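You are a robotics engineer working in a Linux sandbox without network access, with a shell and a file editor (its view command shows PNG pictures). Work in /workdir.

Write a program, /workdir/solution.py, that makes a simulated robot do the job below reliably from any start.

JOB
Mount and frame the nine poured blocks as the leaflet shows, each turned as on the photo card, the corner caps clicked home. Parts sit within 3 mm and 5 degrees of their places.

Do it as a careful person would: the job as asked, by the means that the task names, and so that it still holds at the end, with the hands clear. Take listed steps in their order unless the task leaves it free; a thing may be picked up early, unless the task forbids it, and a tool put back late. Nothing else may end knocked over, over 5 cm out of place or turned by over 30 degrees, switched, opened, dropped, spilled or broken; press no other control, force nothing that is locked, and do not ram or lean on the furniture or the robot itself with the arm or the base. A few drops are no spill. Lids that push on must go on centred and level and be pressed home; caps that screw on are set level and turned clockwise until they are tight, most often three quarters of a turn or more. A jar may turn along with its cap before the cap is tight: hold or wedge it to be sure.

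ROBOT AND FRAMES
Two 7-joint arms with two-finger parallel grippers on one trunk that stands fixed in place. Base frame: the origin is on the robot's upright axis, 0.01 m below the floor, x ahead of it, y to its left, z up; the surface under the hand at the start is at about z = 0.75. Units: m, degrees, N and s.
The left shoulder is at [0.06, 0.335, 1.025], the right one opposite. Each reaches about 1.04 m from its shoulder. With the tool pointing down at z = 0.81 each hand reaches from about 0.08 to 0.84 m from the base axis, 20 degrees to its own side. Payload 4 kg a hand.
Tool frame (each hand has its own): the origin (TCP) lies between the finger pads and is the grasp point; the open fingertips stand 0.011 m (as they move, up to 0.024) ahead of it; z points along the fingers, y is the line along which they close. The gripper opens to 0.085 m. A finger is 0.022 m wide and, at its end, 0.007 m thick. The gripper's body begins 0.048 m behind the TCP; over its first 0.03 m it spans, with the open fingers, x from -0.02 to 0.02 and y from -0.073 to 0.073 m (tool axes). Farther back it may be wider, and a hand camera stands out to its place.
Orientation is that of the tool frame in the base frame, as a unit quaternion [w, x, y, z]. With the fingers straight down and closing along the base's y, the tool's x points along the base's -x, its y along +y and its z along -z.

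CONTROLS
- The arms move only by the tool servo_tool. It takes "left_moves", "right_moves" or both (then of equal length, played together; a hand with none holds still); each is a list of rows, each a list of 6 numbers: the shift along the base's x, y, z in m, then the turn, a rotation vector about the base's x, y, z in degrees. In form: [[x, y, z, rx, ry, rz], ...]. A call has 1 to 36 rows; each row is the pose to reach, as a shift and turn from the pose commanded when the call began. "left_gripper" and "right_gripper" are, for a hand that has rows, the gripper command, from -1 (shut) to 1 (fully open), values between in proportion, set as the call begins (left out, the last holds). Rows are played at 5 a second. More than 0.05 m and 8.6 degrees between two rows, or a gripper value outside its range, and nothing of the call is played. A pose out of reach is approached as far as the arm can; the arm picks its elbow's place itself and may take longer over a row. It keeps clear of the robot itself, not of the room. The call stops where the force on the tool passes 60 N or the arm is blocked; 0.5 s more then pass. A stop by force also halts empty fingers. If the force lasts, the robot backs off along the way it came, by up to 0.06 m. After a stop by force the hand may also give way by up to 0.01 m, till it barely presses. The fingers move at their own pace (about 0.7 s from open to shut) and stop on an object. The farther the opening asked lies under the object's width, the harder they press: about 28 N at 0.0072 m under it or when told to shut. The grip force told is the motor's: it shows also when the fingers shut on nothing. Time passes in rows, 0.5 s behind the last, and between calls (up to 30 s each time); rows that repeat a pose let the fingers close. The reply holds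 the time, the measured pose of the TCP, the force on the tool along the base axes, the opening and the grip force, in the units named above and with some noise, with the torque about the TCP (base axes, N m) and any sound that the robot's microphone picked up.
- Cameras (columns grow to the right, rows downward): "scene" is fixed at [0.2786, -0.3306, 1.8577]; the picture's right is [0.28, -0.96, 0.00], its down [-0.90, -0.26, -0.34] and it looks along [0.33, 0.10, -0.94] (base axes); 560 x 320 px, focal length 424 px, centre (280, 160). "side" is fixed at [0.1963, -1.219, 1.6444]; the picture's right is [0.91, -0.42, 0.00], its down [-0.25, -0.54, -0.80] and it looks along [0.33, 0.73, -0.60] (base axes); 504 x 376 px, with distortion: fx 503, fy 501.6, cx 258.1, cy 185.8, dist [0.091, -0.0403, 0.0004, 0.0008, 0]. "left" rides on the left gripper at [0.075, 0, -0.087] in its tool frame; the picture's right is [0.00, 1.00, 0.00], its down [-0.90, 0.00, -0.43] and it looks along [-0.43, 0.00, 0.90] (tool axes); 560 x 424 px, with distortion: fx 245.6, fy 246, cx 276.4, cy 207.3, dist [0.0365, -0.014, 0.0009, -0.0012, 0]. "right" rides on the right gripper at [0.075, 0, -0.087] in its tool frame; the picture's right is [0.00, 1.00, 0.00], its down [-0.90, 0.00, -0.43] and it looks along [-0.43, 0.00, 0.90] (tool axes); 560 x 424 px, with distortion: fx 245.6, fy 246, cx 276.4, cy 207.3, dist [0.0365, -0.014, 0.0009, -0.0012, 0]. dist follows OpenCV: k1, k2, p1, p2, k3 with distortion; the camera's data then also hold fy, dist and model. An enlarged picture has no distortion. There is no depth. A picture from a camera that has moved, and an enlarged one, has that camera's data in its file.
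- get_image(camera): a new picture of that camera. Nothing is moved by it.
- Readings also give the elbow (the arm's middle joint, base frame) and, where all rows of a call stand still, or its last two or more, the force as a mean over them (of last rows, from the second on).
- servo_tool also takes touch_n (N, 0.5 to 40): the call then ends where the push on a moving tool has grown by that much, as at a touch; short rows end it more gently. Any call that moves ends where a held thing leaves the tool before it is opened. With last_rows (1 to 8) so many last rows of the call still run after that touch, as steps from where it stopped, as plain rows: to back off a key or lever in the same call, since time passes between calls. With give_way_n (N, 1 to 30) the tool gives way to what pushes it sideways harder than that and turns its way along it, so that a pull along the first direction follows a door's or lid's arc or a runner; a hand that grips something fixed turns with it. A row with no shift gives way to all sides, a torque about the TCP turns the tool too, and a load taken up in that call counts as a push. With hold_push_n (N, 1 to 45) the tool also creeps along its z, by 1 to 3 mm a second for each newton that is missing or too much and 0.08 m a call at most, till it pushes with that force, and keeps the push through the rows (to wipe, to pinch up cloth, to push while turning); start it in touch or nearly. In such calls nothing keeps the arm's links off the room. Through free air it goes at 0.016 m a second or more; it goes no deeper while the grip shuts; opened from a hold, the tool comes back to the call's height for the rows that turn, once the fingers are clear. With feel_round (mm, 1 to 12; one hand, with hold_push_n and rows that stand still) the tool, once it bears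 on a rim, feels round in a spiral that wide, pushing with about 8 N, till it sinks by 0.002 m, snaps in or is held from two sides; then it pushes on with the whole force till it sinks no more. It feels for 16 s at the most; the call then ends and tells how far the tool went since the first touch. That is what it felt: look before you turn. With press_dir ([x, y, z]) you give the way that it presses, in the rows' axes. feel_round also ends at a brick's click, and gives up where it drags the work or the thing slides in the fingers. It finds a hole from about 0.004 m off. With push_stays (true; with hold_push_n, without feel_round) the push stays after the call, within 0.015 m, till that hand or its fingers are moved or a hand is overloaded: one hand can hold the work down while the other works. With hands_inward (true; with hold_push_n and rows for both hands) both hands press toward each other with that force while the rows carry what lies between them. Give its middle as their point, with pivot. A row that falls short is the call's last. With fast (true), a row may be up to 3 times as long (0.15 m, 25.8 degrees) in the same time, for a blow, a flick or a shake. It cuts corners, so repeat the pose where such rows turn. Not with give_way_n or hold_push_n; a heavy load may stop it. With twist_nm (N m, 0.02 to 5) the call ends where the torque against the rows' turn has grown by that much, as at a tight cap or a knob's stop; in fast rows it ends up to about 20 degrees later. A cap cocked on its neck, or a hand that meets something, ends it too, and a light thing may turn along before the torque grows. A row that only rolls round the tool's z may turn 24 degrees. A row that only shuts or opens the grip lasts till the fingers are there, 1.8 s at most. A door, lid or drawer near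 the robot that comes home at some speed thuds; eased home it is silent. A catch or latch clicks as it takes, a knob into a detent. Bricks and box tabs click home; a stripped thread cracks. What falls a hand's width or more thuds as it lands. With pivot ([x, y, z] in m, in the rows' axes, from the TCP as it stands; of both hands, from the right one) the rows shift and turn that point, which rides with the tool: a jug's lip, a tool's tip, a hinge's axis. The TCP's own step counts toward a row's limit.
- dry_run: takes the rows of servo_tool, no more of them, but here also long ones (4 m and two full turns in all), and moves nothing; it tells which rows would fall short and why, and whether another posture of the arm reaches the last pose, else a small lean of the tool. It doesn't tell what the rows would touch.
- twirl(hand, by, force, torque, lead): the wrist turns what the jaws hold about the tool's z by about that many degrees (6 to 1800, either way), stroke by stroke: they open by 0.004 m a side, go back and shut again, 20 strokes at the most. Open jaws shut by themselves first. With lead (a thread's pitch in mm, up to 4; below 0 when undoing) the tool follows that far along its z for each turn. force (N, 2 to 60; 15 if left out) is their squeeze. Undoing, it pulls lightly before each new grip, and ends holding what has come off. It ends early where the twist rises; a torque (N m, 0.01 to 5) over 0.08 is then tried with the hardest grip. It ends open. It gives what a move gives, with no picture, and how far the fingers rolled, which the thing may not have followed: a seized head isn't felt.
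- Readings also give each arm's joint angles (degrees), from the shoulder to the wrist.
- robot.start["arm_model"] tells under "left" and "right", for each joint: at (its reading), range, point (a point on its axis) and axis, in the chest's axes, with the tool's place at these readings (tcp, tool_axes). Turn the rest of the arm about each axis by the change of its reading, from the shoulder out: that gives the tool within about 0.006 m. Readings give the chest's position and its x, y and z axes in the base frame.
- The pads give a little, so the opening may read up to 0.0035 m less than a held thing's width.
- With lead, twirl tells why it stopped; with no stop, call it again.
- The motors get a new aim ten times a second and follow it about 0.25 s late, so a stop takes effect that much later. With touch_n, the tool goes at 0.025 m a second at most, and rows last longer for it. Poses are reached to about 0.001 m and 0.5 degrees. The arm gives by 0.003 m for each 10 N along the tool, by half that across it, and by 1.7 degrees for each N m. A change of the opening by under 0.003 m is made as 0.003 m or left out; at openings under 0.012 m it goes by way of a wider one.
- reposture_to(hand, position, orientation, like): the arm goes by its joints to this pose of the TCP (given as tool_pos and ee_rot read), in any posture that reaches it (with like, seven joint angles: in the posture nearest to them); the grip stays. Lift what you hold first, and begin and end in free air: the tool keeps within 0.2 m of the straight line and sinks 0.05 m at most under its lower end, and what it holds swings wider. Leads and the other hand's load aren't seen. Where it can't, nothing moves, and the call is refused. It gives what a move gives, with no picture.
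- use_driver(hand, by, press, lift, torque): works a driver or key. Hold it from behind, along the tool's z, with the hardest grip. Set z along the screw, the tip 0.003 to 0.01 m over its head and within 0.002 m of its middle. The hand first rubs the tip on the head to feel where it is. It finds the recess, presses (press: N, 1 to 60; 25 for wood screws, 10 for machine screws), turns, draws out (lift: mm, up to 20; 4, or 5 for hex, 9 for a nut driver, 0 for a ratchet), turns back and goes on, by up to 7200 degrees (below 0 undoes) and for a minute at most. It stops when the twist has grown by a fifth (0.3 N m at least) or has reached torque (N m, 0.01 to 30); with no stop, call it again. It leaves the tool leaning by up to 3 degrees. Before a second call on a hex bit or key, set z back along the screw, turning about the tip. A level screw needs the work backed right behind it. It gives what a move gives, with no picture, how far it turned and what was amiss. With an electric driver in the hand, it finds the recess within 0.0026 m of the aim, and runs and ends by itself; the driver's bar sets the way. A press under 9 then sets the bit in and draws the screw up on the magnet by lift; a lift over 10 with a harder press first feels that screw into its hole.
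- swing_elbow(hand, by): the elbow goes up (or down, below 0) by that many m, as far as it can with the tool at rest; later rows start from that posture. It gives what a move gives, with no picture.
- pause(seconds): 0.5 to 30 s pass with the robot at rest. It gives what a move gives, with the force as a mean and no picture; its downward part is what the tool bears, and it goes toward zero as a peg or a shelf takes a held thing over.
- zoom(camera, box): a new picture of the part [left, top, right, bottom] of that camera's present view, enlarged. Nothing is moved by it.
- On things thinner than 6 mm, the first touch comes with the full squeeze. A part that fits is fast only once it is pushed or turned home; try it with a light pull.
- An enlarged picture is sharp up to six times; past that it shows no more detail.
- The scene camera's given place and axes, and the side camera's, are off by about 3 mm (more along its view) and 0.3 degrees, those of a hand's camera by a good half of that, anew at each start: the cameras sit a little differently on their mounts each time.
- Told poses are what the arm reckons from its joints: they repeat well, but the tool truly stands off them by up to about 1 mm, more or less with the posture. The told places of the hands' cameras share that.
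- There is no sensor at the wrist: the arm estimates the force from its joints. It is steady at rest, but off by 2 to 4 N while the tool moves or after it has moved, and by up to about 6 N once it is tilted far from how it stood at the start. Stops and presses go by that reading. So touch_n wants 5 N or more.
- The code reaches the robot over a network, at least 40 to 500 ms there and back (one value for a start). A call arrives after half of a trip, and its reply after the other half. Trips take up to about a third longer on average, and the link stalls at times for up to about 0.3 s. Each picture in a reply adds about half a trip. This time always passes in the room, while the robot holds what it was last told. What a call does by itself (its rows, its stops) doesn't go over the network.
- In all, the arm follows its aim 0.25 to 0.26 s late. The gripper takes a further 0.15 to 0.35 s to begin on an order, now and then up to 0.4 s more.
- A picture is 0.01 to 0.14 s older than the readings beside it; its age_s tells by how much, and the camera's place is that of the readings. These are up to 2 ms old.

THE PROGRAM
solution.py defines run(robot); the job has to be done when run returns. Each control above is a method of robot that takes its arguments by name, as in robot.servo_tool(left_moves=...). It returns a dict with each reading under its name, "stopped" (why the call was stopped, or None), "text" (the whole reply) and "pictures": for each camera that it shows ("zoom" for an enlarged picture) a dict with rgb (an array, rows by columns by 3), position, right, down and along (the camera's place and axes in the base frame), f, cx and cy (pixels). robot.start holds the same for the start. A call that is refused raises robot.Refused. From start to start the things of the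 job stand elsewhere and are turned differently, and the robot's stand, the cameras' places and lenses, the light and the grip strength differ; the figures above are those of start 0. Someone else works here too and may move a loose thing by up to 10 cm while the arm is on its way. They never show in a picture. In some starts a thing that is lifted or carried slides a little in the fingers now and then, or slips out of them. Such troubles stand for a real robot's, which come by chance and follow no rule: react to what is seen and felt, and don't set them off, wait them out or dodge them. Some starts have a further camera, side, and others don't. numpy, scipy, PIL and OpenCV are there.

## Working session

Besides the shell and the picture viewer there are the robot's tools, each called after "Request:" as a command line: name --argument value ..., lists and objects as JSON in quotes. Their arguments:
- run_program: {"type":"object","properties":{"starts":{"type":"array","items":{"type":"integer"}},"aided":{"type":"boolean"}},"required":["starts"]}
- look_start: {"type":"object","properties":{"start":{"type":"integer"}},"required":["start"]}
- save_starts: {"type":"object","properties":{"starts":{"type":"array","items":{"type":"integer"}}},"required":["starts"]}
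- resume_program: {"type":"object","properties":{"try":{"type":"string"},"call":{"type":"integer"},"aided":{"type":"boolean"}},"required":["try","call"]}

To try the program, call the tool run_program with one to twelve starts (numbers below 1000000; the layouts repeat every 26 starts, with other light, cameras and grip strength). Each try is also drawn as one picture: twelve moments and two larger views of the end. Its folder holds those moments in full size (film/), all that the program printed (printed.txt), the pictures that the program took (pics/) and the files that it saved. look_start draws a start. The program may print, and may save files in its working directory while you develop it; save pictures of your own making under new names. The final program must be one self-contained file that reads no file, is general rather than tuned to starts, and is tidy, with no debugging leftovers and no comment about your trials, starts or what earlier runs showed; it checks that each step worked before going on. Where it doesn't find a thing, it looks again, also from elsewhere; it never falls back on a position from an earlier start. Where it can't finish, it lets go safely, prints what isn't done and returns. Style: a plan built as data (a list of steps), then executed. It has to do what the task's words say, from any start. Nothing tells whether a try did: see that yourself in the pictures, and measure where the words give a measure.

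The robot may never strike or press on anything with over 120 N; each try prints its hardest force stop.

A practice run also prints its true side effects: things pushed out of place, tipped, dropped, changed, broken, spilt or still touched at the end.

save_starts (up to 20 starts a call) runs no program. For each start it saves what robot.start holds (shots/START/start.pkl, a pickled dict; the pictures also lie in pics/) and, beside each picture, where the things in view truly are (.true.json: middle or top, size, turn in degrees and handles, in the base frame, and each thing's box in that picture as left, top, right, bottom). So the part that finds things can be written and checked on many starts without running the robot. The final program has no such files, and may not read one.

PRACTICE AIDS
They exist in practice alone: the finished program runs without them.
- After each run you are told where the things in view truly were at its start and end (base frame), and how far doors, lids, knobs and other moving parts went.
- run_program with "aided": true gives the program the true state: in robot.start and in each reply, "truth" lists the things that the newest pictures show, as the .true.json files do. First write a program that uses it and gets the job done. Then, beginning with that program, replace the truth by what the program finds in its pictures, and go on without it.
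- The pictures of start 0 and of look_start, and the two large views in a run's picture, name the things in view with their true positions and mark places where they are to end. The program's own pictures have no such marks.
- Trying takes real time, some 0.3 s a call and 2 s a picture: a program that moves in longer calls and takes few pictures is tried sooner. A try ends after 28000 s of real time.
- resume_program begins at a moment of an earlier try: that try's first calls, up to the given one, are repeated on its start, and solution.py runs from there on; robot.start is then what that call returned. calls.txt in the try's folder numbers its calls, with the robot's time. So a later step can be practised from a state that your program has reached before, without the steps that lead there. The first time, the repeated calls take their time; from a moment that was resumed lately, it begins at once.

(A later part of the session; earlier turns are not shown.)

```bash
                break
        clicked = "click" in self.rig.reply["text"]
        self.rig.play(self.hand, [[0, 0, 0.0003 * max(self.rig.force(self.hand)[2], 0), 0, 0, 0]] * 2)
        return clicked

    def sits(self, part, seat):
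        """Whether a look shows the part in its seat."""
        goal = self.board @ seat
        view = self.rig.view(self.hand, part.corners(0.012, goal))
        fit = self.measure(view, part, goal, [0.003, 0.003, 0.002, 3, 3, 3])
        error = part.corners(pose=fit.pose) - part.corners(pose=goal)
        print("   sits", round(fit.share, 2), fit.count, (to_twist(inverse(goal) @ fit.pose) * 1000).round(1))  #D
        part.pose = fit.pose
        return fit.good(0.4) and abs(error[:, :2]).max() < 0.002 and error[:, 2].max() < 0.0025

    def slide_board(self, shift):
        """Slides the board along the table, by a block in its pocket or by the empty pocket."""
        inward = apply(inverse(self.board), [0, 0, 0])[0] > 0
        empty = (1 if inward else 7) in self.empty_pockets()
        if empty:
            point = POCKETS[1 if inward else 7] + [0.017 if inward else -0.017, 0, 0.0004]
            grasps = np.array([self.board @ finger_pose(point, 180 * inward, lean, 0.02) for lean in LEANS[:5]])
            stroke = shift + unit(shift) * (POCKET / 2 - 0.016)
        else:
            grasps = np.concatenate([part.pose @ GRASPS["block"] for part in self.parts
                                     if part.seat is not None and part.tile in (1, 4, 7)])
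            stroke = shift + unit(shift) * 0.001
        cost = np.array([strain(hand, grasps) + strain(hand, frame(stroke) @ grasps) for hand in HANDS])
        if not np.isfinite(cost.min()):
            raise Trouble("the board is out of reach")
        hand, grasp = np.unravel_index(cost.argmin(), cost.shape)
        self.use(HANDS[hand])
        hand, grasp = self.hand, inverse(self.board) @ grasps[grasp]
        self.set_board(at_height(self.board, self.level[hand]))
        opening = 0.02 if empty else SIZE["block"][1] + 0.007
        self.travel(shifted(self.board @ grasp, UP * 0.045), opening)
        if not self.sight_board(grasp[:3, 3] * [1, 1, 0] + UP * BOARD[2]):
            raise Trouble("the board isn't where it was")
        self.rig.move(hand, shifted(self.board @ grasp, UP * 0.02), step=0.01)
        self.rig.move(hand, self.board @ grasp, step=0.002, rest=2, touch_n=7)
        if self.tool()[2, 3] - (self.board @ grasp)[2, 3] > 0.0015:
            raise Trouble("the fingers met something")
        if not empty:
            self.rig.rest(hand, 7, SIZE["block"][1] - 0.009)
        before = self.tool()
        self.rig.move(hand, shifted(before, stroke), step=0.004, rest=2, touch_n=25)
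        self.set_board(shifted(self.board, (self.tool() - before)[:3, 3] * [1, 1, 0] - stroke + shift))
        self.rig.play(hand, [np.r_[-unit(shift) * 0.001, 0, 0, 0]] * 6, opening)
        self.rig.move(hand, shifted(self.tool(), UP * 0.06), step=0.01, rest=3)
        if not self.sight_board(grasp[:3, 3] * [1, 1, 0] + UP * BOARD[2]):
            self.find_board()

    # -- the steps

    def get_ready(self, _step):
        for hand in HANDS:
            self.rig.unfold(hand)
        self.hand = HANDS[1]
        self.use(HANDS[0])

    def look_round(self, _step):
        self.find_board()
        self.table = self.board[2, 3]
        self.level = dict.fromkeys(HANDS, self.table)
        self.find_card()
        self.survey()
        self.home = self.board

    def tune_camera(self, step):
        try:
            self.calibrate_hand(step.hand)
        except Trouble:
            self.let_go()
            self.find_board()
            raise

    def draw_board_in(self, _step):
        """Draws the board toward the robot just as far as is needed to reach all its seats."""
        def comfortable(board, spare):
            return all(strains(step.kind, [board @ seat for seat in seatings(step.kind, step.seat)], spare).min() < 3
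                       for step in make_plan() if step.kind)

        for _ in range(3):
            if comfortable(self.board, 0.008):
                return
            inward = self.board[:3, 0] * -np.sign(self.board[0, 0])
            self.slide_board(next((inward * way for way in np.arange(0.01, 0.3, 0.005)
                                   if comfortable(shifted(self.board, inward * way), 0.018)), inward * 0.1))
        raise Trouble("the board stays out of reach")

    def put_board_back(self, _step):
        way = (self.home - self.board)[:3, 3] * [1, 1, 0]
        if np.linalg.norm(way) > 0.04:
            self.slide_board(way - 0.025 * unit(way))

    def mount(self, step):
        """Brings a part to its seat, taking it anew on the way where one grasp can't do it."""
        for _ in range(6):
            if not any(part.quality for part in self.loose(step.kind, step.tile)):
                self.seek(step.kind, step.tile)
            options = [(*self.route(part, step.seat), part) for part in self.loose(step.kind, step.tile) if part.quality]
            cost, transfer, part = min(options, key=lambda option: option[0])
            print("  route", round(cost, 1), transfer.hand, tool_numbers(transfer.hand, part.pose @ transfer.grasp).round(3), round(transfer.opening, 3), "stop" if transfer.seat is None else "seat")  #D
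            if not np.isfinite(cost):
                raise Trouble("it can't be taken")
            self.pick(part, transfer)
            if transfer.seat is None:
                self.set_down(transfer.stop)
                continue
            if not any(self.insert(transfer.seat) for _ in range(3)):
                raise Trouble("it doesn't go in")
            self.release()
            if not self.sits(part, transfer.seat) and part.kind != "cap":
                raise Trouble("it doesn't sit right")
            part.seat = transfer.seat
            return self.set_board(self.board)
        raise Trouble("no grasp brings it to its seat")


E
cat > src/p7_run.py <<'E'
# ---------------------------------------------------------------- the plan

@dataclass
class Step:
    name: str
    action: str
    hand: str = None
    kind: str = None
    tile: int = None
    seat: np.ndarray = None     # in the board's frame
    tries: int = 4


def make_plan():
    """The leaflet's steps: the blocks row by row, the long rails, the short rails, the caps."""
    def mount(name, kind, position, yaw=0, tile=None):
        return Step(name, "mount", kind=kind, tile=tile, seat=frame(position, yaw), tries=10)

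    rows, columns = ("top", "middle", "bottom"), ("left", "middle", "right")
    plan = [Step("unfold the arms", "get_ready"), Step("find the board, the card and the parts", "look_round")]
    plan += [Step(f"calibrate the {hand} camera", "tune_camera", hand) for hand in HANDS[::-1]]
    plan += [Step("bring the board within reach", "draw_board_in")]
    plan += [mount(f"{rows[tile // 3]} {columns[tile % 3]} block", "block", pocket, tile=tile)
             for tile, pocket in enumerate(POCKETS)]
    plan += [mount(f"{columns[1 - side]} rail", "long rail", [0, side * PIN_Y, BOARD[2]]) for side in (1, -1)]
    plan += [mount(f"{rows[1 - end]} rail", "short rail", [end * PIN_X, 0, BOARD[2]], 90) for end in (1, -1)]
    plan += [mount(f"{rows[2 * (k // 2)]} {columns[2 * (k % 2)]} cap", "cap", pin + UP * (BOARD[2] + SIZE["long rail"][2]))
             for k, pin in enumerate(PINS)]
    plan += [Step("put the board back", "put_board_back")]
    return plan


def carry_out(job, step, refused):
    """Tries a step till it works; tells whether it did."""
    for _ in range(step.tries):
        try:
            job.let_go()
            print(step.name, job.rig.reply["time_s"])  #D
            getattr(job, step.action)(step)
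            return True
        except (Trouble, refused) as trouble:
            print(f"{step.name}: {trouble}")
    return False


def run(robot):
    job, plan = Job(robot), make_plan()
    while plan and carry_out(job, plan[0], robot.Refused):
        plan.pop(0)
    for action in (job.let_go, job.park):
        try:
            action()
        except (Trouble, robot.Refused) as trouble:
            print(f"while clearing the hands: {trouble}")
    print("Not done: " + "; ".join(step.name for step in plan) if plan else "The picture is mounted and framed.")
E
cat > rec.py <<'E'


import pickle as _pk, builtins as _bi, traceback as _tb
np.set_printoptions(legacy='1.25',suppress=True,linewidth=200)
_lines=[]; _R=[None]
def print(*a): _lines.append(f'{len(_R[0].log)-1:4d} '+' '.join(str(x) for x in a))
class _Rec:
    def __init__(s, r): s._r=r; s.start=r.start; s.Refused=r.Refused; s.log=[('start',{},s._strip(r.start))]
    def _strip(s, o):
        o=dict(o); o['pictures']={k:{a:(b if a!='rgb' else None) for a,b in v.items()} for k,v in o.get('pictures',{}).items()}; return o
    def __getattr__(s, n):
        def f(**k):
            if len(s.log)>_LIMIT: raise KeyboardInterrupt
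            try: o=getattr(s._r,n)(**k)
            except s.Refused as e:
                s.log.append((n,k,str(e))); print('REFUSED',n,e); raise
            s.log.append((n,k,s._strip(o)))
            if n not in('zoom','get_image'):
                x={a:b for a,b in o.items() if not a.startswith(('left_','right_','chest','text','time','truth','pictures','stopped','right joints','left joints'))}
                if o['stopped'] and 'as much as was asked' not in o['stopped']: x['stopped']=o['stopped']
                if x: print('   !!',x)
            return o
        return f
_LIMIT=1800
_run=run
def run(robot):
    r=_R[0]=_Rec(robot)
    try: _run(r)
    except BaseException: print('CRASH: '+_tb.format_exc()[-700:])
    finally:
        _pk.dump(r.log,open('rec.pkl','wb')); open('log.txt','w').write('\n'.join(_lines)+'\n')
        _bi.print('\n'.join(l for l in _lines if l[5]!=' ' and (':' in l or 'framed' in l))[-900:])
E
cat > build.sh <<'E'
#!/bin/bash
cd /workdir
if [ "$1" = final ]; then cat src/p*.py | grep -v '#D$' > solution.py; else cat src/p*.py rec.py > solution.py; fi
python3 -B -c "import solution"
E
chmod +x build.sh; ./build.sh; sed -i 's/^_LIMIT=1800/_LIMIT=800/' solution.py
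```

```text
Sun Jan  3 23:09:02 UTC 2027
p1_base.py
p2_card.py
p2_parts.py
p3_rig.py
```

Request:
run_program --starts '[9]' --aided true

```text
start 9: the program ran to its end; ended at 210 s after 87 calls; force stops 0; side effects: none; picture: runs/007_start9/film.png
truly, at the start (base frame, m): backing board middle [0.659, -0.142, 0.755], turned -92.0 degrees; purple poured block middle [0.425, -0.317, 0.746], turned 170.0 degrees; pink poured block middle [0.665, -0.38, 0.746], turned -140.0 degrees; red poured block middle [0.584, -0.307, 0.746], turned -70.0 degrees; blue poured block middle [0.685, -0.615, 0.746], turned 122.0 degrees; white poured block middle [0.57, -0.583, 0.746], turned 39.0 degrees; orange poured block middle [0.506, -0.404, 0.746], turned 123.0 degrees; teal poured block middle [0.664, -0.303, 0.746], turned -155.0 degrees; green poured block middle [0.69, -0.506, 0.746], turned -46.0 degrees; yellow poured block middle [0.781, -0.363, 0.746], turned -2.0 degrees; long frame rail middle [0.659, 0.0, 0.744], turned -3.0 degrees; short frame rail middle [0.638, 0.047, 0.744], turned -7.0 degrees; long frame rail middle [0.66, 0.116, 0.744], turned -1.0 degrees; short frame rail middle [0.613, 0.202, 0.744], turned -176.0 degrees; corner cap middle [0.908, 0.243, 0.743], turned -85.0 degrees; corner cap middle [0.68, 0.339, 0.743], turned -32.0 degrees
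truly, at the end (base frame, m): backing board middle [0.659, -0.142, 0.755], turned -92.0 degrees; purple poured block middle [0.635, -0.168, 0.761], turned -21.0 degrees; pink poured block middle [0.665, -0.38, 0.746], turned -140.0 degrees; red poured block middle [0.584, -0.307, 0.746], turned -70.0 degrees; blue poured block middle [0.685, -0.615, 0.746], turned 122.0 degrees; white poured block middle [0.57, -0.583, 0.746], turned 39.0 degrees; orange poured block middle [0.506, -0.404, 0.746], turned 123.0 degrees; teal poured block middle [0.664, -0.303, 0.746], turned -155.0 degrees; green poured block middle [0.69, -0.506, 0.746], turned -46.0 degrees; yellow poured block middle [0.781, -0.363, 0.746], turned -2.0 degrees; long frame rail middle [0.659, 0.0, 0.744], turned -3.0 degrees; short frame rail middle [0.638, 0.047, 0.744], turned -7.0 degrees; long frame rail middle [0.66, 0.116, 0.744], turned -1.0 degrees; short frame rail middle [0.613, 0.202, 0.744], turned -176.0 degrees; corner cap middle [0.908, 0.243, 0.743], turned -85.0 degrees; corner cap middle [0.68, 0.339, 0.743], turned -32.0 degrees
  86 top left block: it doesn't sit right
  86 top left block: it can't be taken
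  86 top left block: it can't be taken
  86 top left block: it can't be taken
  86 top left block: it can't be taken
  86 top left block: it can't be taken
  86 top left block: it can't be taken
  86 top left block: it can't be taken
  86 top left block: it can't be taken
  86 top left block: it can't be taken
  87 Not done: top left block; top middle block; top right block; middle left block; middle middle block; middle right block; bottom left block; bottom middle block; bottom right block; left rail; right rail; top rail; bottom rail; top left cap; top right cap; bottom left cap; bottom right cap; put the board back
```

```bash
cd /workdir && cat build.sh rec.py dev.py && wc -l src/*.py && cat src/p1_base.py
```

```text
#!/bin/bash
cd /workdir
if [ "$1" = final ]; then cat src/p*.py | grep -v '#D$' > solution.py; else cat src/p*.py rec.py > solution.py; fi
python3 -B -c "import solution"


import pickle as _pk, builtins as _bi, traceback as _tb
np.set_printoptions(legacy='1.25',suppress=True,linewidth=200)
_lines=[]; _R=[None]
def print(*a): _lines.append(f'{len(_R[0].log)-1:4d} '+' '.join(str(x) for x in a))
class _Rec:
    def __init__(s, r): s._r=r; s.start=r.start; s.Refused=r.Refused; s.log=[('start',{},s._strip(r.start))]
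    def _strip(s, o):
        o=dict(o); o['pictures']={k:{a:(b if a!='rgb' else None) for a,b in v.items()} for k,v in o.get('pictures',{}).items()}; return o
    def __getattr__(s, n):
        def f(**k):
            if len(s.log)>_LIMIT: raise KeyboardInterrupt
            try: o=getattr(s._r,n)(**k)
            except s.Refused as e:
                s.log.append((n,k,str(e))); print('REFUSED',n,e); raise
            s.log.append((n,k,s._strip(o)))
            if n not in('zoom','get_image'):
                x={a:b for a,b in o.items() if not a.startswith(('left_','right_','chest','text','time','truth','pictures','stopped','right joints','left joints'))}
                if o['stopped'] and 'as much as was asked' not in o['stopped']: x['stopped']=o['stopped']
                if x: print('   !!',x)
            return o
        return f
_LIMIT=1800
_run=run
def run(robot):
    r=_R[0]=_Rec(robot)
    try: _run(r)
    except BaseException: print('CRASH: '+_tb.format_exc()[-700:])
    finally:
        _pk.dump(r.log,open('rec.pkl','wb')); open('log.txt','w').write('\n'.join(_lines)+'\n')
        _bi.print('\n'.join(l for l in _lines if l[5]!=' ' and (':' in l or 'framed' in l))[-900:])
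import pickle,glob,json,cv2,numpy as np,os,sys,re
from mont import mont
np.set_printoptions(precision=3,suppress=True,linewidth=200)
def source(): return ''.join(open(f).read() for f in sorted(glob.glob('/workdir/src/p*.py')))
open('/tmp/lib.py','w').write(source()); sys.path.insert(0,'/tmp'); sys.dont_write_bytecode=True
import lib
from lib import *
def load(run):
    log=pickle.load(open(run+'/rec.pkl','rb'))
    files=sorted((f for f in glob.glob(run+'/pics/*.png') if not os.path.basename(f).startswith('000_')),key=lambda f:int(os.path.basename(f).split('_')[0]))
    k=0
    for n,a,o in log:
        if isinstance(o,str): continue
        for c,p in o['pictures'].items():
            if n=='start': p['file']=f'{run}/pics/000_{c}.png'
            else: p['file']=files[k] if k<len(files) else None; k+=1
    return log
def fill(p):
    p=dict(p); p['rgb']=cv2.imread(p['file'])[...,::-1].copy(); return p
def views(run):
    out=[];st=None
    for i,(n,a,o) in enumerate(load(run)):
        if isinstance(o,str): continue
        if 'left_tool_pos' in o: st=o
        if n in('zoom','get_image') and a['camera'] in HANDS:
            h=a['camera']; w,x,y,z=st[h+'_ee_rot']
            v=View(fill(list(o['pictures'].values())[0]),frame(st[h+'_tool_pos'],rotation=Rotation.from_quat([x,y,z,w]).as_matrix()),st[h+'_width'],np.eye(4))
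            v.hand=h; v.truth=o.get('truth'); v.call=i; out.append(v)
    return out
def save(ims,cols,sc=1,labels=None): cv2.imwrite('/tmp/m.png',mont([np.clip(i,0,255).astype(np.uint8)[...,::-1] if i.ndim==3 else np.clip(i,0,255).astype(np.uint8) for i in ims],cols,sc,labels))
  417 src/p1_base.py
   56 src/p2_card.py
  209 src/p2_parts.py
  102 src/p3_rig.py
  151 src/p4_plan.py
  268 src/p5_bench.py
  341 src/p6_job.py
   55 src/p7_run.py
 1599 total
"""Mounts nine poured blocks on their backing board and frames them.

The job is a list of steps (make_plan) that Job carries out. Everything is found with
the two hand cameras, which are first calibrated on the board. Poses are 4 x 4 matrices
in the base frame; a part's origin is the middle of its underside. The board's x points
to its hanger, and a block's x to the top of its tile on the photo card.
"""
import itertools
from dataclasses import dataclass, field

import cv2
import numpy as np
from scipy import ndimage
from scipy.optimize import least_squares, linear_sum_assignment
from scipy.spatial.transform import Rotation

# The kit (m).
BOARD = np.array([0.254, 0.234, 0.015])
POCKET, POCKET_DEPTH, PITCH = 0.0462, 0.003, 0.062
PIN_X, PIN_Y, PIN_RADIUS, PIN_TOP = 0.118, 0.108, 0.003, 0.036
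LAP, HOLE_RADIUS, CAP_RIM = 0.018, 0.0037, 0.010
PHOTO, TILE, TILE_PITCH = 0.248, 0.0714, 0.0814
SIZE = {"block": np.array([0.045, 0.045, 0.018]), "long rail": np.array([0.254, 0.018, 0.014]),
        "short rail": np.array([0.234, 0.018, 0.014]), "cap": np.array([0.016, 0.016, 0.012])}
POCKETS = [np.array([(1 - row) * PITCH, (1 - column) * PITCH, BOARD[2] - POCKET_DEPTH])
           for row in range(3) for column in range(3)]
PINS = [np.array([x, y, 0.0]) for x in (PIN_X, -PIN_X) for y in (PIN_Y, -PIN_Y)]

# The robot (m).
HANDS = ("right", "left")
SIDE = {"right": -1, "left": 1}
SHOULDER = {hand: np.array([0.06, 0.335 * SIDE[hand], 1.025]) for hand in HANDS}
WRIST_TO_TCP, REACH, FULL_OPENING = 0.3095, 0.72, 0.085
NOMINAL_TABLE = 0.742
UP = np.array([0.0, 0.0, 1.0])
SIDEWAYS = np.array([[1.0, 0, 0], [0, 1, 0], [-1, 0, 0], [0, -1, 0]])
CORNERS = np.array(list(itertools.product((-1, 1), repeat=3)), float)


class Trouble(Exception):
    """Something did not work out; the step it belongs to may be tried again."""


# ---------------------------------------------------------------- geometry

def frame(position=(0, 0, 0), yaw=0.0, rotation=None):
    pose = np.eye(4)
    c, s = np.cos(np.radians(yaw)), np.sin(np.radians(yaw))
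    pose[:3, :3] = [[c, -s, 0], [s, c, 0], [0, 0, 1]] if rotation is None else rotation
    pose[:3, 3] = position
    return pose


def inverse(pose):
    return frame(-pose[:3, :3].T @ pose[:3, 3], rotation=pose[:3, :3].T)


def apply(pose, points):
    return np.asarray(points, float) @ pose[:3, :3].T + pose[:3, 3]


def shifted(pose, shift):
    return frame(shift) @ pose


def at_height(pose, z):
    return shifted(pose, UP * (z - pose[2, 3]))


def from_twist(twist):
    return frame(twist[:3], rotation=cv2.Rodrigues(np.array(twist[3:6], float))[0])


def to_twist(pose):
    return np.r_[pose[:3, 3], Rotation.from_matrix(pose[:3, :3]).as_rotvec()]


def wrap(angle, period=360.0):
    return (angle + period / 2) % period - period / 2


def heading(vector):
    return np.degrees(np.arctan2(vector[..., 1], vector[..., 0]))


def yaw_of(pose):
    return wrap(heading(pose[..., :3, 1]) - 90)


def tilt_of(pose):
    return np.degrees(np.arccos(np.clip(pose[2, 2], -1, 1)))


def unit(vectors):
    return vectors / (np.linalg.norm(vectors, axis=-1, keepdims=True) + 1e-12)


def apart(pose, other):
    return np.linalg.norm(pose[:2, 3] - other[:2, 3])


def grid(xs, ys, z=0.0):
    x, y = np.meshgrid(xs, ys, indexing="ij")
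    return np.stack([x, y, np.full_like(x, z)], axis=-1)


def tool_pose(position, yaw, lean=0.0, roll=0.0):
    """Fingers down, the camera on the side that yaw points to, the fingertips swung that way by lean."""
    turn = Rotation.from_euler("ZYX", [yaw, -lean, 180 + roll], degrees=True)
    return frame(position, rotation=turn.as_matrix())


def bearing(hand, position):
    return heading(np.asarray(position) - SHOULDER[hand])


def tool_numbers(hand, pose):
    """Position, yaw, lean and roll; yaw is unwrapped about the middle of the wrist's range."""
    yaw, pitch, roll = Rotation.from_matrix(pose[:3, :3]).as_euler("ZYX", degrees=True)
    middle = bearing(hand, wrist_of(pose))
    return np.r_[pose[:3, 3], middle + wrap(yaw - middle), -pitch, wrap(roll - 180)]


def wrist_of(pose):
    return pose[..., :3, 3] - WRIST_TO_TCP * pose[..., :3, 2]


def stretch(hand, pose):
    return np.linalg.norm(wrist_of(pose) - SHOULDER[hand], axis=-1)


def reachable(hand, pose, spare=0.0):
    wrist = wrist_of(pose)
    return ((stretch(hand, pose) < REACH - spare) & (wrist[..., 0] > 0.2)
            & (np.linalg.norm((wrist - SHOULDER[hand])[..., :2], axis=-1) > 0.27)
            & (abs(wrap(yaw_of(pose) - bearing(hand, wrist))) < 155))


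def fingertip(opening):
    """How far the fingertips stand ahead of the TCP."""
    return np.sqrt(0.0565 ** 2 - (opening / 2 - 0.0065) ** 2) - 0.0325


def gripper_hulls(opening):
    """The gripper as convex pieces, each given by its corners in the tool frame."""
    def piece(*sections):
        return np.array([[sign * x, y, z] for x, inner, outer, z in sections
                         for sign in (-1, 1) for y in (inner, outer)])
    y, z = opening / 2, fingertip(opening)
    half = [piece((0.011, y, y + 0.007, z), (0.011, y, y + 0.0145, z - 0.038)),
            piece((0.0135, y, y + 0.021, z - 0.037), (0.0145, y + 0.004, y + 0.026, z - 0.068)),
            piece((0.0135, y + 0.015, y + 0.03, z - 0.046), (0.0145, 0.03, 0.068, -0.09)),
            piece((0.0195, y + 0.002, y + 0.02, z - 0.046), (0.0195, 0.005, 0.022, -0.087))]
    return half + [hull * [1, -1, 1] for hull in half] + [
        piece((0.017, -0.022, 0.022, -0.066), (0.031, -0.04, 0.04, -0.085))]


CAMERA_MOUNT = frame([0.075, 0, -0.087], rotation=np.array([[0, -0.9028, -0.43], [1, 0, 0], [0, -0.43, 0.9028]]))


# ---------------------------------------------------------------- pictures

class View:
    """A picture of a hand camera, with the means to go between the room and its pixels."""

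    def __init__(self, picture, tool, opening, correction):
        self.rgb = np.ascontiguousarray(picture["rgb"])
        self.colours = self.rgb.astype(np.float32)
        self.focal = np.array([picture["f"], picture.get("fy", picture["f"])], float)
        self.centre = np.array([picture["cx"], picture["cy"]], float) - 0.5
        self.distortion = np.array(picture.get("dist", np.zeros(5)), float)
        u, _, vt = np.linalg.svd(np.array([picture["right"], picture["down"], picture["along"]], float).T)
        self.told = frame(picture["position"], rotation=u @ vt)
        self.tool, self.opening = tool, opening
        self.correct(correction)

    def correct(self, correction):
        """Takes on a correction of the camera's mount and masks the gripper."""
        self.pose = self.told @ correction
        self.eye = self.pose[:3, 3]
        self.free = np.ones(self.rgb.shape[:2], np.uint8)
        for hull in gripper_hulls(self.opening):
            corners = (hull[:, None] + 0.0012 * CORNERS).reshape(-1, 3)
            pixels = self.project(apply(self.tool, corners))
            cv2.fillConvexPoly(self.free, cv2.convexHull(np.clip(pixels, -2e4, 2e4).astype(np.int32)), 0)

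    def project(self, points):
        local = (points - self.eye) @ self.pose[:3, :3]
        depth = np.maximum(local[..., 2], 1e-3)
        x, y = local[..., 0] / depth, local[..., 1] / depth
        if self.distortion.any():
            k1, k2, p1, p2, k3 = self.distortion
            r2 = np.minimum(x * x + y * y, 2.5)
            gain = 1 + r2 * (k1 + r2 * (k2 + r2 * k3)) + 2 * np.clip(p1 * y + p2 * x, -0.01, 0.01)
            x, y = x * gain + p2 * r2, y * gain + p1 * r2
        return np.stack([x, y], axis=-1) * self.focal + self.centre

    def normalised(self, pixels):
        scaled = (np.asarray(pixels, float).reshape(-1, 1, 2) - self.centre) / self.focal
        return cv2.undistortPoints(scaled, np.eye(3), self.distortion).reshape(-1, 2)

    def read(self, pixels):
        """Colours at a 2-D array of pixels, and which of them show the room."""
        pixels = np.clip(pixels, -10, 1e4).astype(np.float32)
        colours = cv2.remap(self.colours, pixels, None, cv2.INTER_LINEAR, borderMode=cv2.BORDER_REPLICATE)
        return colours, cv2.remap(self.free, pixels, None, cv2.INTER_NEAREST) > 0

    def sample(self, points):
        return self.read(self.project(points))

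    def shows(self, points):
        pixels = np.clip(self.project(np.reshape(points, (-1, 1, 3))), -10, 1e4).astype(np.float32)
        return cv2.remap(self.free, pixels, None, cv2.INTER_NEAREST).ravel() > 0


def hidden(eye, points, boxes):
    """Which points lie, as seen from eye, behind one of the boxes (pose, half sizes)."""
    result = np.zeros(len(points), bool)
    for pose, half in boxes:
        back = inverse(pose)
        start = apply(back, points)
        way = apply(back, eye) - start + 1e-12
        first, second = (-half - start) / way, (half - start) / way
        enter, leave = np.minimum(first, second).max(1), np.maximum(first, second).min(1)
        result |= (enter < leave) & (leave > 0) & (enter < 1)
    return result


# ---------------------------------------------------------------- fitting outlines
# An outline is an array of rows: a point, the edge's direction there, and the way out of the
# thing across that edge.

def edge(start, end, outward, spacing=0.004, margin=0.002):
    start, end = np.asarray(start, float), np.asarray(end, float)
    length = np.linalg.norm(end - start)
    along = (end - start) / length
    steps = np.linspace(margin, length - margin, max(2, int(length / spacing)))
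    return np.hstack([start + steps[:, None] * along, np.tile(np.r_[along, outward], (len(steps), 1))])


def ring(centre, radius, count=32):
    angles = np.linspace(0, 2 * np.pi, count, endpoint=False)
    outward = np.c_[np.cos(angles), np.sin(angles), np.zeros(count)]
    return np.hstack([centre + radius * outward, np.cross(UP, outward), outward])


def flanks(centre, radius, low, high, eye, spacing):
    """The two upright sides of a cylinder as seen from eye."""
    across = unit(np.cross(UP, eye - centre))
    return np.vstack([edge(centre + radius * side + UP * low, centre + radius * side + UP * high,
                           side, spacing, 0.001) for side in (across, -across)])


def turned_inside_out(outline):
    return outline * np.r_[np.ones(6), -np.ones(3)]


def slope(profiles):
    return ndimage.gaussian_filter1d(profiles, 2.0, axis=1, order=1, mode="nearest")


def dark_to_light(colours):
    red = colours @ np.float32([0.6, 0.4, 0.0])
    return slope(red) / (red.mean(1, keepdims=True) + 20)


def any_change(colours):
    return np.linalg.norm(slope(colours), axis=2) / (1.7 * colours.mean((1, 2))[:, None] + 30)


@dataclass
class Fit:
    pose: np.ndarray
    share: float = 0.0
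    count: int = 0
    information: np.ndarray = field(default_factory=lambda: np.zeros((6, 6)))

    def good(self, share=0.6, count=20):
        return self.share >= share and self.count >= count


def seek_edges(view, pose, outline, reach, contrast, blockers):
    """Looks across each visible outline point for the edge in the picture."""
    points = apply(pose, outline[:, :3])
    visible = view.shows(points) & ~hidden(view.eye, points, blockers)
    if not visible.any():
        return None
    outline, points = outline[visible], points[visible]
    pixels = view.project(points)
    along = unit(view.project(points + 1e-4 * outline[:, 3:6] @ pose[:3, :3].T) - pixels)
    out = view.project(points + 1e-4 * outline[:, 6:9] @ pose[:3, :3].T) - pixels
    normal = along[:, ::-1] * [1, -1]
    normal *= np.where((normal * out).sum(1) < 0, -1, 1)[:, None]
    scale = view.focal[0] / np.maximum((points - view.eye) @ view.pose[:3, 2], 0.03)
    span = np.maximum(reach * scale, 2.0)
    steps = np.arange(-np.ceil(span.max()) - 2, np.ceil(span.max()) + 2.1, 0.5)
    lines = pixels[:, None] + steps[:, None] * normal[:, None]
    reads = [view.read(lines + offset * along[:, None]) for offset in (-1.5, 0, 1.5)]
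    strength = contrast(sum(colours for colours, _ in reads) / 3) * reads[1][1]
    peaks = (strength == ndimage.maximum_filter1d(strength, 3, axis=1)) & (abs(steps) <= span[:, None])
    rating = np.where(peaks, strength * (1 - 0.6 * (steps / span[:, None]) ** 2), 0)
    best, rows = np.clip(rating.argmax(1), 1, len(steps) - 2), np.arange(len(points))
    before, top, after = (strength[rows, best + k] for k in (-1, 0, 1))
    offset = steps[best] + 0.25 * np.clip((after - before) / np.maximum(2 * top - before - after, 1e-9), -1, 1)
    weight = np.clip((top * peaks[rows, best] - 0.004) / 0.012, 0, 1)
    return view, outline[:, :3], pixels + offset[:, None] * normal, normal, weight, scale


def fit_outline(views, pose, outline, slack, reaches, contrast=dark_to_light, blockers=()):
    """Moves pose till outline(eye) lies on the edges in the views.

    slack tells how far the pose may be off along and about its own axes (m, degrees).
    """
    start = pose
    stiffness = np.diag(1 / np.r_[slack[:3], np.radians(slack[3:])] ** 2)
    nudges = [from_twist(1e-5 * row) for row in np.eye(6)]
    for reach in reaches:
        found = [seek_edges(view, pose, outline(apply(inverse(pose), view.eye)), reach, contrast, blockers)
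                 for view in views]
        found = [item for item in found if item is not None]
        if not found:
            return Fit(start)
        weight, scale = (np.concatenate([item[k] for item in found]) for k in (4, 5))
        noise = np.maximum(0.45, 0.00012 * scale)

        def misfit(trial):
            return np.concatenate([((view.project(apply(trial, points)) - pixels) * normal).sum(1)
                                   for view, points, pixels, normal, _, _ in found])

        for shrink in (1.0, 0.6, 0.4, 0.25, 0.15, 0.15):
            error = misfit(pose)
            jacobian = np.stack([(misfit(pose @ nudge) - error) / 1e-5 for nudge in nudges], axis=1)
            width = np.maximum(2 * noise, shrink * reach * scale)
            trust = weight / (1 + (error / width) ** 2) ** 2 / (2 * noise) ** 2
            information = jacobian.T @ (jacobian * trust[:, None])
            pull = jacobian.T @ (trust * error) + stiffness @ to_twist(inverse(start) @ pose)
            pose = pose @ from_twist(-np.linalg.solve(information + stiffness, pull))
    agrees = (abs(misfit(pose)) < 2.5 * noise) & (weight > 0.15)
    return Fit(pose, agrees.mean(), int(agrees.sum()), information)


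# ---------------------------------------------------------------- the board

def board_outline(eye, empty=range(9)):
    """The edges of the dark mat, of its empty pockets and of the pins."""
    rows = []
    for centre, half, sign in [(np.zeros(3), BOARD / 2, 1)] + [(POCKETS[k], np.full(3, POCKET / 2), -1) for k in empty]:
        for normal in SIDEWAYS:
            middle, along = centre + half * normal, half * np.cross(UP, normal)
            wall_seen = (eye - middle) @ (sign * normal) > 0
            middle[2] = BOARD[2] - POCKET_DEPTH * wall_seen
            rows.append(edge(middle - along, middle + along, sign * normal, 0.005, 0.004))
    rows += [turned_inside_out(flanks(pin, PIN_RADIUS, BOARD[2], PIN_TOP - 0.001, eye, 0.003)) for pin in PINS]
    return np.vstack(rows)


def spot_board(view, table, empty):
    """A rough pose of the board (either way round) from the pattern of its dark mat, and a score."""
    cell = 0.004
    points = grid(np.arange(0.15, 1.1, cell), np.arange(-0.65, 0.65, cell), table + BOARD[2])
    colours, seen = view.sample(points)
    warmth = np.log(colours[..., 0] + 8) * 2 - np.log(colours[..., 2] + 8)
    dark = np.where(seen, np.clip((np.percentile(warmth[seen], 65) - warmth - 0.6) / 0.3, -1, 1), 0)
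    local = grid(*[np.arange(-48, 49) * cell] * 2)
    best = (-1.0, None)
    for yaw in range(-90, 90, 3):
        x, y, _ = np.moveaxis(apply(frame(yaw=-yaw), local), -1, 0)
        outside = np.maximum(abs(x) - BOARD[0] / 2, abs(y) - BOARD[1] / 2)
        pocket = ((np.maximum(abs(wrap(x, PITCH)), abs(wrap(y, PITCH))) < POCKET / 2)
                  & (np.maximum(abs(x), abs(y)) < 1.5 * PITCH))
        mat = (outside < 0) & ~pocket
        light = ((outside > 0) & (outside < 0.012)) | (pocket & (len(empty) > 4))
        pattern = (mat / mat.sum() - light / light.sum()) / 2
        score = cv2.filter2D(dark.astype(np.float32), -1, pattern.astype(np.float32), borderType=cv2.BORDER_CONSTANT)
        if score.max() > best[0]:
            best = (score.max(), frame([*points.reshape(-1, 3)[score.argmax(), :2], table], yaw))
    return best


def goldness(colours):
    logs = np.log(colours + 8.0)
    return (logs[..., 0] + logs[..., 1]) / 2 - logs[..., 2]


def hanger_evidence(view, board):
    """How much the place beyond the board's +x edge looks like the brass hanger; None if unseen."""
    points = apply(board, grid(BOARD[0] / 2 + np.arange(0.004, 0.026, 0.001), np.arange(-0.02, 0.02, 0.001), 0.004))
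    colours, seen = view.sample(points)
    if not seen.all():
        return None
    gold = goldness(colours)
    halves = np.split(gold - np.percentile(gold, 30), 2, axis=1)
    return min(np.percentile(half, 92) for half in halves)


def calibrate(views, fits, board):
    """The camera mount's correction and the board's pose that make all views of the board agree.

    The board's height is known from touching it.
    """
    arm = np.diag(np.r_[[0.00025] * 3, [0.0008] * 3] ** 2)
    weights = [np.linalg.cholesky(np.linalg.inv(np.linalg.inv(fit.information + np.eye(6)) + arm)).T for fit in fits]
    seen = [inverse(view.pose) @ fit.pose for view, fit in zip(views, fits)]

    def level(x):
        return frame(board[:3, 3] + x[6:9], yaw_of(board) + np.degrees(x[9]))

    def misfit(x):
        back, correction = inverse(level(x)), from_twist(x[:6])
        return np.concatenate([weight @ to_twist(back @ view.told @ correction @ pose)
                               for weight, view, pose in zip(weights, views, seen)]
                              + [x[:3] / 0.002, x[3:6] / 0.004, x[8:9] / 0.0003])

    x = least_squares(misfit, np.zeros(10), x_scale=1e-3, loss="soft_l1", f_scale=2.0).x
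    return from_twist(x[:6]), level(x)
```

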